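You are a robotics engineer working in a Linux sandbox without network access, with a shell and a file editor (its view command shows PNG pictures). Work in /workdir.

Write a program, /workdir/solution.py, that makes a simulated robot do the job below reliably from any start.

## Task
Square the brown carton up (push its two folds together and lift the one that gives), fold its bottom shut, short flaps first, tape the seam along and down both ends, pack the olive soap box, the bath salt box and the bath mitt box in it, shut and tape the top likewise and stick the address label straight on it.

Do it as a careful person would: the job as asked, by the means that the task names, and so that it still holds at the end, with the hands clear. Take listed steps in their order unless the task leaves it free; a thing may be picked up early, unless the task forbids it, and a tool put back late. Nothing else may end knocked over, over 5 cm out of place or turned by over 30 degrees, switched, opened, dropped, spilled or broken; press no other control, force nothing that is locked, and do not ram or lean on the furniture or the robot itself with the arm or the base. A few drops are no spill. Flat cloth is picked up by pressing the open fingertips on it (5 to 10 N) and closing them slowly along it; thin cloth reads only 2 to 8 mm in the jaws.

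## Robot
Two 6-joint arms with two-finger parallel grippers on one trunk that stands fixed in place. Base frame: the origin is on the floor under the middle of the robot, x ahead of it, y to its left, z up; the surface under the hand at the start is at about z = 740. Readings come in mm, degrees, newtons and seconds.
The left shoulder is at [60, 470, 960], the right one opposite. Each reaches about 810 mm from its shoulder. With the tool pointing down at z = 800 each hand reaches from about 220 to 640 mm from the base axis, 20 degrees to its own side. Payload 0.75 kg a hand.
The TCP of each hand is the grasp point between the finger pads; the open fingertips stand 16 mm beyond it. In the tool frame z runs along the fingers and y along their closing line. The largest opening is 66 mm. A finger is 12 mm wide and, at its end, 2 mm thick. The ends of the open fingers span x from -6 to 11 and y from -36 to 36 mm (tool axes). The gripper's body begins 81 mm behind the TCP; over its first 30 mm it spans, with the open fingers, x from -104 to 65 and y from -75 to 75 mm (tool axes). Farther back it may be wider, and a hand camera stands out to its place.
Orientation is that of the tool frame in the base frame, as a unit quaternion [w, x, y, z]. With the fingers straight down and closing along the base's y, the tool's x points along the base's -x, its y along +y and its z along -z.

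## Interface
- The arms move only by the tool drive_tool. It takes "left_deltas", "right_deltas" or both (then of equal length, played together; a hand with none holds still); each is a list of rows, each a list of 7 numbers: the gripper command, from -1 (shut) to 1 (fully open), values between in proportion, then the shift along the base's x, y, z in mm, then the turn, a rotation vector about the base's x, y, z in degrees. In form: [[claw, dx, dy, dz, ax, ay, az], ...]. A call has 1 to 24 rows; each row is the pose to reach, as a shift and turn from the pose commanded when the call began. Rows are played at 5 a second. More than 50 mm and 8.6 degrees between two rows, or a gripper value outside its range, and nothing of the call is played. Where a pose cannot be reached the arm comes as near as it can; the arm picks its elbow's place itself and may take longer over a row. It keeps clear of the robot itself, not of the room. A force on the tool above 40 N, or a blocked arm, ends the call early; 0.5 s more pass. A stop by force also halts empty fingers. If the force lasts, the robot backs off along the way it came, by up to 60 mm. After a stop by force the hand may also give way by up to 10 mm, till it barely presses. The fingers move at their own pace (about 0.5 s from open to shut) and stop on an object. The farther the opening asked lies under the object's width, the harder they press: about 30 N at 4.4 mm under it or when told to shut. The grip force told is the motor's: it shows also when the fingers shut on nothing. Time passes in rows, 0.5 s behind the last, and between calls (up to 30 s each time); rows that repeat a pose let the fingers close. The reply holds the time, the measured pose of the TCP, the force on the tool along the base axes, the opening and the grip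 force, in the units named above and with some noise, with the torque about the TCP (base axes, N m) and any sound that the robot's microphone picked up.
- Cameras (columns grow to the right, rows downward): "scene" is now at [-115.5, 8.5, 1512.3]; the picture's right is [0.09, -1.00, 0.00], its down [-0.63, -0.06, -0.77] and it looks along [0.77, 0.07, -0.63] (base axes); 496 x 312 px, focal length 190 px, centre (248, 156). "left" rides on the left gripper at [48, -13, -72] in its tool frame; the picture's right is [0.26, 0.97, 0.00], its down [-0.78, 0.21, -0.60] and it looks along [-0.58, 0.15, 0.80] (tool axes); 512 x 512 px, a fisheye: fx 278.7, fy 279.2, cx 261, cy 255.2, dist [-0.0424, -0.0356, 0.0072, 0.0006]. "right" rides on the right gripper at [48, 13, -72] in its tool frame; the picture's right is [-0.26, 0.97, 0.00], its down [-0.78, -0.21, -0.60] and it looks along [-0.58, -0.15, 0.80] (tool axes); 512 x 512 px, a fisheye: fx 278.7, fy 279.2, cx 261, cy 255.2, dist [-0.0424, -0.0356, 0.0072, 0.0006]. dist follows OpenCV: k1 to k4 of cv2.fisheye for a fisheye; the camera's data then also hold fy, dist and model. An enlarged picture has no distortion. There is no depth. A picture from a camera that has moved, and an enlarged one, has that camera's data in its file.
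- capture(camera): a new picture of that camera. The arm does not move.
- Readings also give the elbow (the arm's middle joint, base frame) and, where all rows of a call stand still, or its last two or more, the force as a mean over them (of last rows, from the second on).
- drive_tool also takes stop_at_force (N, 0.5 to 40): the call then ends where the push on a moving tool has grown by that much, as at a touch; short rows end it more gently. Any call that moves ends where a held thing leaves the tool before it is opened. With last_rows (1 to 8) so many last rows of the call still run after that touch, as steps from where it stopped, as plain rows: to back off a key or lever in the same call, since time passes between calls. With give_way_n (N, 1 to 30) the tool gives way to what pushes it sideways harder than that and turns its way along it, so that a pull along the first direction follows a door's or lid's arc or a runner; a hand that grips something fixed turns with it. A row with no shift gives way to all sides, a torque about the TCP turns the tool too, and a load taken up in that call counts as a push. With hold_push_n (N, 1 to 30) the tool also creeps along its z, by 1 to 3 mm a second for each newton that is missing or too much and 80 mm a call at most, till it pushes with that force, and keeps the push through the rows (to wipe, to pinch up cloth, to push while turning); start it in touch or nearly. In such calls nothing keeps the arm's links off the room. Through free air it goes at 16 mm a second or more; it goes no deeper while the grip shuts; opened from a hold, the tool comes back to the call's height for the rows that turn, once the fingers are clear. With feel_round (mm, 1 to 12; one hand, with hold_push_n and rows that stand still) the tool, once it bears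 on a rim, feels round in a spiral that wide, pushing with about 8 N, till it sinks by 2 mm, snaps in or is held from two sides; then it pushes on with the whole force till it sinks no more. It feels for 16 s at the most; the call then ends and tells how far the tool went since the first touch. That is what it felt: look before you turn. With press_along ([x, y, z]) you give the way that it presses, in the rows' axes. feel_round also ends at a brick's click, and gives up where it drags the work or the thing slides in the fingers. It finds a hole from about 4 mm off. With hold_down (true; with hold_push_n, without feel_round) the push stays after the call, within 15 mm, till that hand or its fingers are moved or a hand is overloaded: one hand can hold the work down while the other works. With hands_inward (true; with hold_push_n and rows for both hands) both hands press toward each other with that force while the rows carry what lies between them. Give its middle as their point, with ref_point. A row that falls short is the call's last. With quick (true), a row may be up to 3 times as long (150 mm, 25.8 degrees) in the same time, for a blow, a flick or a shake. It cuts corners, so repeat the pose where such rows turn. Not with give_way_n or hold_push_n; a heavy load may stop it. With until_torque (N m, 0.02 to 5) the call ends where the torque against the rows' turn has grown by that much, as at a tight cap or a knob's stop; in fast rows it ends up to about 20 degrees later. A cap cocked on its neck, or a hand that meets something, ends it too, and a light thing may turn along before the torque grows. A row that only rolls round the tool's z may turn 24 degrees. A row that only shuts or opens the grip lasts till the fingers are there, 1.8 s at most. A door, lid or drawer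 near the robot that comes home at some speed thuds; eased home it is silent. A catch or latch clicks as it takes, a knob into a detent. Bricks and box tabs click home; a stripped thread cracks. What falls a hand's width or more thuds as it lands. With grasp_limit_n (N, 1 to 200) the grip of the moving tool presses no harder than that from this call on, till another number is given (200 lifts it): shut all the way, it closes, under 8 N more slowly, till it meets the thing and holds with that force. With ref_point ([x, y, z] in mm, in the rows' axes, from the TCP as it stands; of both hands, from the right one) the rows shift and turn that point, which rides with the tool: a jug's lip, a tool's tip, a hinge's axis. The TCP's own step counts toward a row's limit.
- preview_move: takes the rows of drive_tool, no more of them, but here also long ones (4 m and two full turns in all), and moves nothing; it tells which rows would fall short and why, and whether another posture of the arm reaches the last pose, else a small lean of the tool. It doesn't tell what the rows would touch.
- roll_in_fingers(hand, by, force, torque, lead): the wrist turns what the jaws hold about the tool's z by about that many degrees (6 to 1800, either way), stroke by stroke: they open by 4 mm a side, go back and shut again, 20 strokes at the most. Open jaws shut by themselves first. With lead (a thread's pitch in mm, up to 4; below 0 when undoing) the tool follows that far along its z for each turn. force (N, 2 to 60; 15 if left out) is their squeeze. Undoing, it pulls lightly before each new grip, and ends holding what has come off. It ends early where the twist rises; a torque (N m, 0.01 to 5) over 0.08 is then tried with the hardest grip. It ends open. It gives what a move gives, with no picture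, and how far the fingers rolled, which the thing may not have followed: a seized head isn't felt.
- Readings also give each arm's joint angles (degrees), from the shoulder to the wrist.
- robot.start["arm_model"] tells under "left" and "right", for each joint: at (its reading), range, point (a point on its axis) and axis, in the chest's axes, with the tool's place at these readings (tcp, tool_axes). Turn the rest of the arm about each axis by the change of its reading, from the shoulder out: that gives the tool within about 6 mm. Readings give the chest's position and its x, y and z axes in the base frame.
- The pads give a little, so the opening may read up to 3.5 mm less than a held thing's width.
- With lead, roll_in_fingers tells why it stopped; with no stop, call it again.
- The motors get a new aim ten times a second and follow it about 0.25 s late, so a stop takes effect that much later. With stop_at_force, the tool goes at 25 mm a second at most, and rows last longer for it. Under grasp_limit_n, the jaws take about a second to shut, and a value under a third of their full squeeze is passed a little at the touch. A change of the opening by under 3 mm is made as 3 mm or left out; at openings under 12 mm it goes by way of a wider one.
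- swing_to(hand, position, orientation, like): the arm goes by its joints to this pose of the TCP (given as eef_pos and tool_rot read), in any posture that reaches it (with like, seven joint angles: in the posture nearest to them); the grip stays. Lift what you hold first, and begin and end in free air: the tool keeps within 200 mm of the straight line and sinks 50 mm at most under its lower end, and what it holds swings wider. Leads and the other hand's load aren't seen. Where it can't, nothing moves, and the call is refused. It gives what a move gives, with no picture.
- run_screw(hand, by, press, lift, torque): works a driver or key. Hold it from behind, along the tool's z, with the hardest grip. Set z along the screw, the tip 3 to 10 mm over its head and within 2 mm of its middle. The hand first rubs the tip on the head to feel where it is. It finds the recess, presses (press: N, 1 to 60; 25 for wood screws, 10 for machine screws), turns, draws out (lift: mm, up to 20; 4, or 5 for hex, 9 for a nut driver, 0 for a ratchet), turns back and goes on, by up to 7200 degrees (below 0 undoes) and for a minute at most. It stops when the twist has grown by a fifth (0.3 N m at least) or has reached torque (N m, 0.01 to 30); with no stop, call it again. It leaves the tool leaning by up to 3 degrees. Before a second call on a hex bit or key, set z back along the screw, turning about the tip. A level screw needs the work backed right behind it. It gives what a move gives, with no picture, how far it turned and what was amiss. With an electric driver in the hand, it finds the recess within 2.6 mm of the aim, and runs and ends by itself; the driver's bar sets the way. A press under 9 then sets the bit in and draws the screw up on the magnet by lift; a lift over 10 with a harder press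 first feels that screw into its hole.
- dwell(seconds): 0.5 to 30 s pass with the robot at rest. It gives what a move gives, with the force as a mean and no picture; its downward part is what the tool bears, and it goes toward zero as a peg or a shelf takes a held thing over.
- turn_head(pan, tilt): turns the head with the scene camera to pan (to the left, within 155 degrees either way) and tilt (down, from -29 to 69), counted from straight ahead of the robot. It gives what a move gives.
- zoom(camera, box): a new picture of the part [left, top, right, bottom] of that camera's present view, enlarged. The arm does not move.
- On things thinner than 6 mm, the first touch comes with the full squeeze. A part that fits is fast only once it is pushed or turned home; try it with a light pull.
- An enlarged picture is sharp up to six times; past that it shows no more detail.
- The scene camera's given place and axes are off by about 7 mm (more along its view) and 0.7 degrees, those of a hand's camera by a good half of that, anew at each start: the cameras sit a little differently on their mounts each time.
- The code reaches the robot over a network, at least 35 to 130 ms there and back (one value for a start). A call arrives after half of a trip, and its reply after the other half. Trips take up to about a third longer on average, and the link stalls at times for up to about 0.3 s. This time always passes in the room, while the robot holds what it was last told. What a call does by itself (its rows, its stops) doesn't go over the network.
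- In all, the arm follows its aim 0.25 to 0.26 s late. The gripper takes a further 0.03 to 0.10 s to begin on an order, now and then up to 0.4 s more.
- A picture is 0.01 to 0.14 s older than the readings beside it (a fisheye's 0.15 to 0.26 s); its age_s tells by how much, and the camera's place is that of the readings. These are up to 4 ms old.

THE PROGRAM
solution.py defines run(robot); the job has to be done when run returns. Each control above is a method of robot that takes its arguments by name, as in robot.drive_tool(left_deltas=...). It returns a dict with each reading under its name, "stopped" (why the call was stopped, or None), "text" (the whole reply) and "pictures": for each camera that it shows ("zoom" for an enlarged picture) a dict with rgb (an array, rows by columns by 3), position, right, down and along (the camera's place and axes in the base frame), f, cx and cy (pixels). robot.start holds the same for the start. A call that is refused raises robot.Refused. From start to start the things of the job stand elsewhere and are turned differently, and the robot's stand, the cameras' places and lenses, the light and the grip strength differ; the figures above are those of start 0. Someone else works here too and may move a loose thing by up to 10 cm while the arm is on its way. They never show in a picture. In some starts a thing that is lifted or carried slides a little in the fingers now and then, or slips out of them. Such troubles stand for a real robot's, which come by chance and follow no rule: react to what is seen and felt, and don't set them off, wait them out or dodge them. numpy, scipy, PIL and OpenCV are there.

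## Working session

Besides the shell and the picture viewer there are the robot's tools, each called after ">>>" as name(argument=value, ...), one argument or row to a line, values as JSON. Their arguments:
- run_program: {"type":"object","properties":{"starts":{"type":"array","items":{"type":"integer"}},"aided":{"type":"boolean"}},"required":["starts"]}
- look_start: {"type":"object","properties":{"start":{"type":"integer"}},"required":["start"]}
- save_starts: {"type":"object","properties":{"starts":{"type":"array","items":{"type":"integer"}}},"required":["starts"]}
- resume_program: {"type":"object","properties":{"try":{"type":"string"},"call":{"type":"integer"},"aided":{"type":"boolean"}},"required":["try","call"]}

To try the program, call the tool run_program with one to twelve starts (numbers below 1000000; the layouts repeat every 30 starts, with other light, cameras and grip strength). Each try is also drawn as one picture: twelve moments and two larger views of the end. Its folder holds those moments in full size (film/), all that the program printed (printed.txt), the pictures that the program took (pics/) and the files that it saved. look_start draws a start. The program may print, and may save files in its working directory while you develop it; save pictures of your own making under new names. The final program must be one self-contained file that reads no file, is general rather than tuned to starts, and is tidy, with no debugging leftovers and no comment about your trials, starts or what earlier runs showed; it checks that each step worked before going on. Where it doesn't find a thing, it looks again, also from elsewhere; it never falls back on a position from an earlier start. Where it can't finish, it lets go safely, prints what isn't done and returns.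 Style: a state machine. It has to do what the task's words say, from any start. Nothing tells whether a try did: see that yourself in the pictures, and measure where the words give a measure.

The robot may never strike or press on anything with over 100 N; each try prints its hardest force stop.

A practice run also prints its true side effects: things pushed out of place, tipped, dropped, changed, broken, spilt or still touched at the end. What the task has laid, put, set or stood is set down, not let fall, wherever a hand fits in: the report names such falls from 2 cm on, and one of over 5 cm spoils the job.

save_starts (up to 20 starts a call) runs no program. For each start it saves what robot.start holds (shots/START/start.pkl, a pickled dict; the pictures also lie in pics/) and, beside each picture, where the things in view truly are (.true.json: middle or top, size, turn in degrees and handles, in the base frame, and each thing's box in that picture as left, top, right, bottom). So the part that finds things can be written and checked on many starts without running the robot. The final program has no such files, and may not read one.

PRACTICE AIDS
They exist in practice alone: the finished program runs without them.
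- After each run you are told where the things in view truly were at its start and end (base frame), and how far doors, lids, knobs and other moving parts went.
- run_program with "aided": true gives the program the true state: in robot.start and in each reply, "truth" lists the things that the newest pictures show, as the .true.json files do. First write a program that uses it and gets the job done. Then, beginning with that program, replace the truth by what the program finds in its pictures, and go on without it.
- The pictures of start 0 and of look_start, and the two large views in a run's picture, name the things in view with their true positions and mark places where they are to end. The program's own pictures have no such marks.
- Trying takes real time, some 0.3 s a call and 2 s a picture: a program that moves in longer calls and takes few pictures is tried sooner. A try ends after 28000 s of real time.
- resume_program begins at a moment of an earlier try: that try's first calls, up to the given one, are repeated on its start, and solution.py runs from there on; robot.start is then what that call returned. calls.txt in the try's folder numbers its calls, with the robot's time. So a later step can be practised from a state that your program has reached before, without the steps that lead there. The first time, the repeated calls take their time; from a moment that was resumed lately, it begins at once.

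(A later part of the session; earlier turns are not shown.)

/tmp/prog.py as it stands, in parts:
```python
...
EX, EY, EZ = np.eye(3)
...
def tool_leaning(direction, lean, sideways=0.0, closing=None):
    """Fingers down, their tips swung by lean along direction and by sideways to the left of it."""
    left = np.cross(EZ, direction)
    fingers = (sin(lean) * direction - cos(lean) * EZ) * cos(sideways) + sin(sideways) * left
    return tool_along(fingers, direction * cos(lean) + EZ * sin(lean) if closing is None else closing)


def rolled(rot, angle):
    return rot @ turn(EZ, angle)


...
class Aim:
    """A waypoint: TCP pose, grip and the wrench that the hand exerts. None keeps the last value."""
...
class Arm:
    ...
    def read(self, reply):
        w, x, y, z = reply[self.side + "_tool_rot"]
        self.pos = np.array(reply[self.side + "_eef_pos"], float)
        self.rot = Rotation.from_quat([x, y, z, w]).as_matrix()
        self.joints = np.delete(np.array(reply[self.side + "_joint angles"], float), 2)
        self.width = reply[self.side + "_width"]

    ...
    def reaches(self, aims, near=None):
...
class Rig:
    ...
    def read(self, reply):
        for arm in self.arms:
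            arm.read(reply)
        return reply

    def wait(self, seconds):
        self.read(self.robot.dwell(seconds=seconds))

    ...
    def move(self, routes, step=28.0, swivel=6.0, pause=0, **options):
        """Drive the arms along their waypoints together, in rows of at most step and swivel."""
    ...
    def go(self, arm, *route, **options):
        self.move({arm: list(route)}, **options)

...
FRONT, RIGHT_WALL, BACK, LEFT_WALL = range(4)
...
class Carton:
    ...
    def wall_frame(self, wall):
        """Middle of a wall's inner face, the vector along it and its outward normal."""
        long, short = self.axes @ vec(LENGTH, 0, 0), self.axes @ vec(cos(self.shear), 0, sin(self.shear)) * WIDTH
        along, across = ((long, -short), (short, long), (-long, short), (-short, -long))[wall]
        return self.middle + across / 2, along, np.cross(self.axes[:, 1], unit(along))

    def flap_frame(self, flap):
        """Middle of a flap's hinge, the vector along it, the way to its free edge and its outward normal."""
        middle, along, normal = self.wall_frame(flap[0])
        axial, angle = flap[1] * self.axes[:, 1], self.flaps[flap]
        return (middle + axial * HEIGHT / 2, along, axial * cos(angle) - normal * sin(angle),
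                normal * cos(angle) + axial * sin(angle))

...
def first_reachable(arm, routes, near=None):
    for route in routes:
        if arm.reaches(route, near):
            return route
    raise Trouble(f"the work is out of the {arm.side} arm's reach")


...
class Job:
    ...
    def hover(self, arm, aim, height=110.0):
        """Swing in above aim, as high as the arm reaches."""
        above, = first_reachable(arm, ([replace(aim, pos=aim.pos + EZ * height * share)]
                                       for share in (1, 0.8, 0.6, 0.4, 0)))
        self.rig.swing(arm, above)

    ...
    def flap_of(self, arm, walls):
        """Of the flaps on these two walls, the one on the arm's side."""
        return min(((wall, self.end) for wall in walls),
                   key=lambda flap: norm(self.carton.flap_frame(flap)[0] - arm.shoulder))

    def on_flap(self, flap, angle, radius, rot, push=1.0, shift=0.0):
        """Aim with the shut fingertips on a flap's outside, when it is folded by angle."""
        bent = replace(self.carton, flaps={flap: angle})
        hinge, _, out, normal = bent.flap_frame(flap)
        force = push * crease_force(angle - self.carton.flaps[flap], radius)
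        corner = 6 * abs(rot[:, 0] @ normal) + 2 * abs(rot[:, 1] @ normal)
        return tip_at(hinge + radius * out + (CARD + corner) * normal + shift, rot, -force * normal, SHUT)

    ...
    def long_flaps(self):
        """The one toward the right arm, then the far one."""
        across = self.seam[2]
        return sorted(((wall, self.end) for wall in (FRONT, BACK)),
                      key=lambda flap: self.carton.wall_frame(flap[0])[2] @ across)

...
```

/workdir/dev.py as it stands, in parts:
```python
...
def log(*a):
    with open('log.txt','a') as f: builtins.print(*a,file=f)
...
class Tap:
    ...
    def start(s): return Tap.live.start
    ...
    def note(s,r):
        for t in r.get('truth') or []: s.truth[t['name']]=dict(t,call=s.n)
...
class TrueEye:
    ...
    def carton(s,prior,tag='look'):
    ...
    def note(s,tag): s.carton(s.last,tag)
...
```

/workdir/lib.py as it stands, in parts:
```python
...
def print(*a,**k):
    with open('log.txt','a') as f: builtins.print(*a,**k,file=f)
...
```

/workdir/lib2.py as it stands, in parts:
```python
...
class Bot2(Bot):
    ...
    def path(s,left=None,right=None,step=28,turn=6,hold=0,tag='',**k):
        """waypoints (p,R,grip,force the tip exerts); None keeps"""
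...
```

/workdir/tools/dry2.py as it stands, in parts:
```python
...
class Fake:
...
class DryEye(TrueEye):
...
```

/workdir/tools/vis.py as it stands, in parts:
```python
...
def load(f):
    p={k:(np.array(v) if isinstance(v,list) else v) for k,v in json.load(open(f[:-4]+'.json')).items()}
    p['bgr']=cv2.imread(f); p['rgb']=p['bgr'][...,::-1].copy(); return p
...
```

View /workdir/v/a.png

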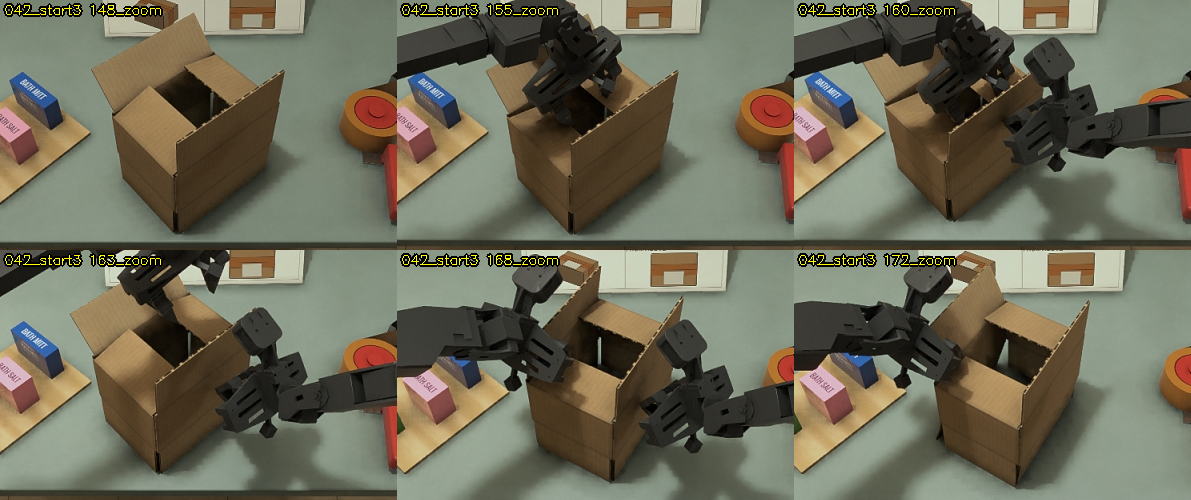

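```bash
cd /workdir
cat > solution.py <<'E'
import sys; sys.path.insert(0,'/workdir')
from dev import *
import prog
prog.CREASE_TORQUE=130.
def short(s,goals,hold):
    rig,routes=s.rig,{}
    for arm,goal in zip(rig.arms,goals):
        flap=s.flap_of(arm,(LEFT_WALL,RIGHT_WALL)); hinge=s.carton.flap_frame(flap)[0]; inward=-s.carton.wall_frame(flap[0])[2]
        aside=np.sign(np.cross(EZ,inward)@(hinge-arm.shoulder)); roll=0 if tool_leaning(inward,0)[:,0]@s.carton.axes[:,2]<0 else 180
        def route(sw):
            def pose(a,push): return s.on_flap(flap,a,44,rolled(tool_leaning(inward,np.interp(a,(30,90),(32,22)),aside*sw*np.interp(a,(30,110),(1,.4))),roll),push)
            return [pose(a,1) for a in np.linspace(-20,goal,12)]+[pose(a,0) for a in np.linspace(goal,25,6)[1:]]
        routes[arm]=first_reachable(arm,(route(w) for w in (0,8,16,24,32)))
    for arm,r in routes.items(): s.hover(arm,r[0],70)
    rig.move({a:r[0] for a,r in routes.items()}); rig.move({a:r[1:12] for a,r in routes.items()},step=8,pause=1); s.eye.note('folded')
    rig.wait(hold); s.eye.note('held')
    rig.move({a:r[12:] for a,r in routes.items()},step=12); rig.move({a:Aim(a.aim.pos-60*a.aim.rot[:,2]) for a in rig.arms})
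    s.carton=s.eye.carton(s.carton)
def run(robot):
    s=go(robot,resume=('040',107),until='fold_short_flaps'); rig=s.rig; rig.robot.loud=True
    short(s,(119,125),25)
    top,run_,across=s.seam; near,far=s.long_flaps(); routes={}
    for arm,flap,rot in ((s.left,far,tool_leaning(-across,30,45)),(s.right,near,tool_leaning(across,50,10))):
        rest=s.carton.flaps[flap]
        routes[arm]=[s.on_flap(flap,a,50,rot) for a in (rest-22,rest,rest+20 if rest<-20 else 2,0 if rest<-20 else 8,15,30,45,60)]
        log(arm.reaches(routes[arm])); s.hover(arm,routes[arm][0],70)
    for i in (0,3,4,5,6,7):
        rig.move({a:r[max(i-2,0) if i==3 else i:i+1] for a,r in routes.items()},step=28 if i==0 else 6)
        if i>3: s.eye.note(str(i))
E
cat > tools/drysol.py <<'E'
"""dry-run solution.py offline"""
import sys,os; sys.argv=sys.argv[:1]; exec(open('/workdir/tools/dry2.py').read())
open('log.txt','w').close()
TrueEye.carton=DryEye.carton; TrueEye.note=DryEye.note
st=pickle.load(open('/workdir/shots/3/start.pkl','rb')); st['truth']=json.load(open('/workdir/shots/3/all.json'))
G={}; exec(open('/workdir/solution.py').read(),G)
try: G['run'](Fake(st))
finally: print(''.join(l for l in open('log.txt') if not l.startswith('[')))
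E
python3 tools/drysol.py
```

```text
== fold_short_flaps @107
True
False
```

```bash
cd /workdir && ls src runs | head -80 && wc -l src/*.py dev.py solution.py
```

```text
runs:
003_start3
004_start14
005_start14
005_start6
006_start14
007_start14
008_start6
009_start6
010_start6
011_start6
012_start1
012_start6
012_start8
013_start6
014_start6
015_start6
016_start3
017_start3
018_start3
019_start3
020_start3
021_start3
022_start3
023_start3
024_start3
025_start3
026_start3
027_start3
028_start3
029_start3
030_start3
031_start3
032_start3
033_start3
034_start3
035_start3
036_start3
037_start3
038_start3
039_start3
040_start3
041_start3
042_start3

src:
a_base.py
b_model.py
c_job.py
  364 src/a_base.py
   44 src/b_model.py
  355 src/c_job.py
  113 dev.py
   29 solution.py
  905 total
```

```bash
cd /workdir && cat src/a_base.py src/b_model.py
```

```text
"""Squares a flat carton, tapes its bottom, packs three boxes, tapes its top and labels it.

Millimetres, degrees and newtons throughout, in the robot's base frame.
"""
import math
from dataclasses import dataclass, field, replace

import cv2
import numpy as np
from scipy.optimize import least_squares
from scipy.spatial.transform import Rotation

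# ---------------------------------------------------------------- geometry

EX, EY, EZ = np.eye(3)
LEFT, RIGHT = "left", "right"


class Trouble(Exception):
    """A step cannot be done as things stand."""


def vec(*values):
    return np.array(values, float)


def norm(v):
    return float(np.linalg.norm(v))


def unit(v):
    return np.asarray(v, float) / norm(v)


def sin(angle):
    return math.sin(math.radians(angle))


def cos(angle):
    return math.cos(math.radians(angle))


def heading(angle):
    return vec(cos(angle), sin(angle), 0)


def bearing(v):
    return math.degrees(math.atan2(v[1], v[0]))


def wrap(angle, period=360.0):
    return (angle + period / 2) % period - period / 2


def turn_by(rotvec):
    return Rotation.from_rotvec(rotvec, degrees=True).as_matrix()


def turn(axis, angle):
    return turn_by(unit(axis) * angle)


def turn_between(start, end):
    return Rotation.from_matrix(end @ start.T).as_rotvec(degrees=True)


def tool(azimuth, tilt, roll=0.0):
    """Fingers down, their tips swung out by tilt toward azimuth, rolled about themselves."""
    return turn(EZ, azimuth) @ turn(EY, 180 - tilt) @ turn(EZ, roll)


def tool_along(fingers, closing):
    z = unit(fingers)
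    y = unit(closing - z * (z @ closing))
    return np.column_stack([np.cross(y, z), y, z])


def tool_leaning(direction, lean, sideways=0.0, closing=None):
    """Fingers down, their tips swung by lean along direction and by sideways to the left of it."""
    left = np.cross(EZ, direction)
    fingers = (sin(lean) * direction - cos(lean) * EZ) * cos(sideways) + sin(sideways) * left
    return tool_along(fingers, direction * cos(lean) + EZ * sin(lean) if closing is None else closing)


def rolled(rot, angle):
    return rot @ turn(EZ, angle)


def wrench(force, lever=(0, 0, 0)):
    return np.concatenate([force, np.cross(lever, force)])


# ---------------------------------------------------------------- arms

TABLE = 740.0
TIP = 16.0
OPENING = 66.0
SHUT, OPEN = -1.0, 1.0
UPPER_ARM, FOREARM, HAND, ELBOW_OFFSET = 305.9, 300.0, 199.7, 11.31
JOINT_LOW, JOINT_HIGH = vec(-175, -102, 14, -172, -103, -172), vec(175, 69, 176, 172, 124, 172)
JOINT_STIFFNESS = vec(55, 265, 227, 25, 110, 10) * math.radians(1) * 1000
NO_LOAD = np.zeros(6)
TRUNK_EDGE_X, TRUNK_EDGE_Z = 167.0, 825.0
HAND_BALLS = np.array([(0, 40, -72, 55), (0, -40, -72, 55), (-91, 0, -108, 39), (0, 0, -152, 58), (0, 0, -195, 44)])


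def trunk_gap(aim):
    centres = aim.pos + HAND_BALLS[:, :3] @ aim.rot.T
    beyond = np.maximum(centres[:, [0, 2]] - (TRUNK_EDGE_X, TRUNK_EDGE_Z), 0)
    return np.min(np.hypot(*beyond.T) - HAND_BALLS[:, 3])


def jaws(width):
    return float(np.clip(2 * width / OPENING - 1, SHUT, OPEN))


@dataclass
class Aim:
    """A waypoint: TCP pose, grip and the wrench that the hand exerts. None keeps the last value."""
    pos: np.ndarray = None
    rot: np.ndarray = None
    grip: float = None
    load: np.ndarray = None

    def after(self, last):
        pairs = zip(vars(self).values(), vars(last).values())
        return Aim(*(old if new is None else new for new, old in pairs))

    def toward(self, other, share):
        return Aim(self.pos + share * (other.pos - self.pos),
                   turn_by(share * turn_between(self.rot, other.rot)) @ self.rot,
                   other.grip, self.load + share * (other.load - self.load))


def tip_at(point, rot, force=(0, 0, 0), grip=None):
    """Aim that puts the fingertips at point, where they exert force."""
    lever = TIP * rot[:, 2]
    return Aim(point - lever, rot, grip, wrench(np.asarray(force, float), lever))


class Arm:
    """Kinematics of one arm, and the commands that make up for its sag, friction and softness."""

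    def __init__(self, side):
        self.side = side
        self.sign = 1 if side == RIGHT else -1
        self.shoulder = vec(60, -470 * self.sign, 960)
        self.pos = self.rot = self.joints = self.width = None
        self.aim = self.planned = self.sent = None
        self.drag, self.trim = np.zeros(6), np.zeros(6)

    def read(self, reply):
        w, x, y, z = reply[self.side + "_tool_rot"]
        self.pos = np.array(reply[self.side + "_eef_pos"], float)
        self.rot = Rotation.from_quat([x, y, z, w]).as_matrix()
        self.joints = np.delete(np.array(reply[self.side + "_joint angles"], float), 2)
        self.width = reply[self.side + "_width"]

    def adopt_reading(self, grip):
        self.aim = Aim(self.pos, self.rot, grip, NO_LOAD)
        self.planned = self.joints
        self.sent = (self.pos, self.rot)

    @property
    def tip(self):
        return self.pos + TIP * self.rot[:, 2]

    @property
    def lag(self):
        return self.aim.pos - self.pos

    def chain(self, q):
        """TCP position and rotation, and each joint's axis and a point on it."""
        base = turn(EZ, self.sign * q[0])
        out, across = base[:, 0], base[:, 1]
        rise, pitch = 90 - ELBOW_OFFSET - q[1], 90 - q[1] - q[2]
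        elbow = self.shoulder + UPPER_ARM * (out * cos(rise) + EZ * sin(rise))
        forearm = base @ turn(EY, -pitch) @ turn(EX, self.sign * q[3])
        wrist = elbow + FOREARM * forearm[:, 0]
        rot = forearm @ turn(EY, q[4] + 90) @ turn(EZ, self.sign * q[5])
        axes = np.array([self.sign * EZ, across, across, self.sign * forearm[:, 0], forearm[:, 1],
                         self.sign * rot[:, 2]])
        points = np.array([self.shoulder, self.shoulder, elbow, wrist, wrist, wrist])
        return wrist + HAND * rot[:, 2], rot, axes, points

    def solve(self, pos, rot, near=None):
        """Joint angles for a pose, or None; the wrist is bent down, or as it is in near."""
        reach = pos - HAND * rot[:, 2] - self.shoulder
        span = norm(reach)
        if not 60 < span < UPPER_ARM + FOREARM - 1:
            return None
        lift = math.acos((UPPER_ARM ** 2 + span ** 2 - FOREARM ** 2) / (2 * UPPER_ARM * span))
        bend = math.acos((UPPER_ARM ** 2 + FOREARM ** 2 - span ** 2) / (2 * UPPER_ARM * FOREARM))
        rise = math.degrees(math.asin(reach[2] / span) + lift)
        pitch = rise - 180 + math.degrees(bend)
        local = (turn(EZ, bearing(reach)) @ turn(EY, -pitch)).T @ rot
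        options = []
        for side in (1, -1):
            flex = side * math.degrees(math.acos(np.clip(local[0, 2], -1, 1)))
            twist = math.degrees(math.atan2(side * local[1, 2], -side * local[2, 2]))
            roll = bearing(((turn(EX, twist) @ turn(EY, flex + 90)).T @ local)[:, 0])
            options.append(vec(self.sign * bearing(reach), 90 - ELBOW_OFFSET - rise,
                               rise + ELBOW_OFFSET - pitch, self.sign * twist, flex, self.sign * roll))
        q = options[0] if near is None else min(options, key=lambda o: abs(wrap(o[3] - near[3])))
        return q if np.all((JOINT_LOW < q) & (q < JOINT_HIGH)) else None

    def reaches(self, aims, near=None):
        last = self.aim
        for aim in aims:
            last = aim.after(last)
            q = self.solve(last.pos, last.rot, near)
            if q is None or q[2] < 34 or abs(q[4]) < 8 or trunk_gap(last) < 8:
                return False
            if near is not None and np.abs(q - near).max() > 120:
                return False
            near = q
        return True

    def yielding(self, q, load):
        """How far the joints give under a load."""
        pos, _, axes, points = self.chain(q)
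        return (np.cross(axes, pos - points) @ load[:3] + axes @ load[3:]) / JOINT_STIFFNESS

    def sag_and_friction(self, q):
        _, rot, axes, _ = self.chain(q)
        z, x = axes @ np.cross(EZ, rot[:, 2]), axes @ np.cross(EZ, rot[:, 0])
        upper, fore = sin(q[1] + ELBOW_OFFSET), sin(q[1] + q[2])
        sag = vec(0, 0.948 * upper + 0.78 * fore + 0.132 * z[2] - 0.168, 0.228 * fore + 0.138 * z[2] + 0.168,
                  0.468 * z[3] - 0.048 * x[3] - 0.03, 0.14 * z[4] - 0.077 * x[4] - 0.017, -0.17 * x[5] - 0.02)
        friction = vec(0.13, 0.216 + 0.519 * abs(sag[1]), 0.42, 0.15 + 0.19 * abs(sag[3]), 0.23, 0.14)
        return sag, 0.9 * friction

    def advance(self, aim, q=None):
        """Take aim as the next one, and return the pose to command for it."""
        q = self.solve(aim.pos, aim.rot, self.planned) if q is None else q
        if q is None:
            raise Trouble(f"the {self.side} arm cannot reach {np.round(aim.pos)}")
        loaded = q + self.yielding(q, aim.load)
        travel = loaded - self.planned - self.yielding(self.planned, self.aim.load)
        self.drag = np.clip(self.drag + travel / 0.08, -1, 1)
        self.aim, self.planned = aim, q
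        sag, friction = self.sag_and_friction(q)
        return self.chain(loaded - sag + friction * self.drag + self.trim)[:2]

    def correct(self):
        """Learn from where the joints have come to rest."""
        q = self.solve(self.pos, self.rot, self.planned)
        error = self.planned - (self.joints if q is None else q)
        for j in np.flatnonzero(np.abs(error) > 0.05):
            if error[j] * self.drag[j] > 0 and abs(self.drag[j]) > 0.5:
                self.trim[j] += np.clip(error[j], -1.5, 1.5)
            else:
                self.drag[j] = 0.8 * np.sign(error[j])


class Rig:
    """Both arms of the robot."""

    ROWS = 24

    def __init__(self, robot):
        self.robot = robot
        self.left, self.right = Arm(LEFT), Arm(RIGHT)
        self.read(robot.start)
        for arm in self.arms:
            arm.adopt_reading(jaws(arm.width))

    @property
    def arms(self):
        return self.left, self.right

    def read(self, reply):
        for arm in self.arms:
            arm.read(reply)
        return reply

    def wait(self, seconds):
        self.read(self.robot.dwell(seconds=seconds))

    def swing(self, arm, aim, near=None):
        """Through free air, by the joints."""
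        aim = replace(aim.after(arm.aim), grip=arm.aim.grip)
        q = arm.solve(aim.pos, aim.rot, near)
        if q is None:
            raise Trouble(f"the {arm.side} arm cannot reach {np.round(aim.pos)}")
        arm.trim = np.zeros(6)
        arm.sent = pos, rot = arm.advance(aim, q)
        x, y, z, w = Rotation.from_matrix(rot).as_quat().tolist()
        reply = self.read(self.robot.swing_to(hand=arm.side, position=pos.tolist(), orientation=[w, x, y, z],
                                              like=np.insert(q, 2, 0).tolist()))
        self.check(reply, [arm])

    def move(self, routes, step=28.0, swivel=6.0, pause=0, **options):
        """Drive the arms along their waypoints together, in rows of at most step and swivel."""
        routes = {arm: route if isinstance(route, list) else [route] for arm, route in routes.items()}
        rows = {arm: [] for arm in routes}
        for i in range(max(map(len, routes.values()))):
            legs = {arm: (arm.aim, route[min(i, len(route) - 1)].after(arm.aim)) for arm, route in routes.items()}
            count = max(max(norm(b.pos - a.pos) / step, norm(turn_between(a.rot, b.rot)) / swivel,
                            norm(b.load[:3] - a.load[:3]) / 4, 1) for a, b in legs.values())
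            count = math.ceil(count - 1e-6)
            for arm, (a, b) in legs.items():
                for j in range(count):
                    rows[arm].append((*arm.advance(a.toward(b, (j + 1) / count)), b.grip))
        self.play({arm: poses + poses[-1:] * pause for arm, poses in rows.items()}, options)

    def glide(self, arm, aim, near=None, step=24.0, swivel=6.0):
        """Gently by the joints, also from one bend of the wrist to the other."""
        first, last, start = arm.aim, aim.after(arm.aim), arm.planned
        end = arm.solve(last.pos, last.rot, near)
        if end is None:
            raise Trouble(f"the {arm.side} arm cannot reach {np.round(last.pos)}")
        fine = [arm.chain(start + share * (end - start)) for share in np.linspace(0, 1, 21)]
        pace = max(max(norm(b[0] - a[0]) / step, norm(turn_between(a[1], b[1])) / swivel)
                   for a, b in zip(fine, fine[1:]))
        count = math.ceil(max(20 * pace, np.abs(end - start).max() / 8, 1))
        rows = []
        for share in np.linspace(0, 1, count + 1)[1:]:
            q = start + share * (end - start)
            rows.append((*arm.advance(Aim(*arm.chain(q)[:2], last.grip, first.toward(last, share).load), q), last.grip))
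        self.play({arm: rows}, {})

    def play(self, rows, options):
        for first in range(0, len(next(iter(rows.values()))), self.ROWS):
            deltas = {}
            for arm, poses in rows.items():
                part = poses[first:first + self.ROWS]
                deltas[arm.side + "_deltas"] = [
                    [float(grip), *(pos - arm.sent[0]).tolist(), *turn_between(arm.sent[1], rot).tolist()]
                    for pos, rot, grip in part]
                arm.sent = part[-1][:2]
            self.check(self.read(self.robot.drive_tool(**deltas, **options)), rows)

    def check(self, reply, arms):
        if reply["stopped"] or "out of reach" in reply["text"]:
            for arm in arms:
                arm.adopt_reading(arm.aim.grip)
            raise Trouble(f"a move was stopped ({reply['stopped'] or 'out of reach'})")

    def go(self, arm, *route, **options):
        self.move({arm: list(route)}, **options)

    def shift(self, arm, offset, **options):
        self.go(arm, Aim(arm.aim.pos + offset), **options)

    def grip(self, arm, grip, **options):
        self.go(arm, Aim(grip=grip), pause=4, **options)

    def settle(self, *arms, tolerance=1.0):
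        for _ in range(4):
            astray = [arm for arm in arms if norm(arm.lag) > tolerance]
            if not astray:
                return
            for arm in astray:
                arm.correct()
            self.move({arm: Aim() for arm in astray})

    def press(self, arm, force):
        """Push with the fingertips from where they are."""
        self.go(arm, tip_at(arm.pos + TIP * arm.aim.rot[:, 2], arm.aim.rot, force))

    def relax(self, *arms):
        self.move({arm: Aim(load=NO_LOAD) for arm in arms})


# ---------------------------------------------------------------- the things

LENGTH, WIDTH, HEIGHT, FLAP, CARD = 200.0, 140.0, 96.0, 70.0, 3.5
FRONT, RIGHT_WALL, BACK, LEFT_WALL = range(4)
BOTTOM, TOP = -1, 1
BACK_BOTTOM = (BACK, BOTTOM)
WORK_HEADING = 130.0


@dataclass
class Carton:
    """Origin: middle of the front wall's inner face. Axes: along it, bottom to top, and inward."""
    origin: np.ndarray
    axes: np.ndarray
    shear: float = 2.0
    flaps: dict = field(default_factory=lambda: {(w, e): 0.0 for w in range(4) for e in (BOTTOM, TOP)})

    def point(self, u, v, w):
        return self.origin + self.axes @ vec(u, v, w)

    @property
    def middle(self):
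        return self.point(WIDTH / 2 * cos(self.shear), 0, WIDTH / 2 * sin(self.shear))

    def wall_frame(self, wall):
        """Middle of a wall's inner face, the vector along it and its outward normal."""
        long, short = self.axes @ vec(LENGTH, 0, 0), self.axes @ vec(cos(self.shear), 0, sin(self.shear)) * WIDTH
        along, across = ((long, -short), (short, long), (-long, short), (-short, -long))[wall]
        return self.middle + across / 2, along, np.cross(self.axes[:, 1], unit(along))

    def flap_frame(self, flap):
        """Middle of a flap's hinge, the vector along it, the way to its free edge and its outward normal."""
        middle, along, normal = self.wall_frame(flap[0])
        axial, angle = flap[1] * self.axes[:, 1], self.flaps[flap]
        return (middle + axial * HEIGHT / 2, along, axial * cos(angle) - normal * sin(angle),
                normal * cos(angle) + axial * sin(angle))

    def standing(self, spot, direction, bottom_up):
        u, v = -heading(direction), -EZ if bottom_up else EZ
        moved = replace(self, origin=np.zeros(3), axes=np.column_stack([u, v, np.cross(u, v)]))
        height = HEIGHT / 2 + (FLAP if bottom_up else 2 * CARD)
        return replace(moved, origin=vec(spot[0], spot[1], TABLE + height) - moved.middle)
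```

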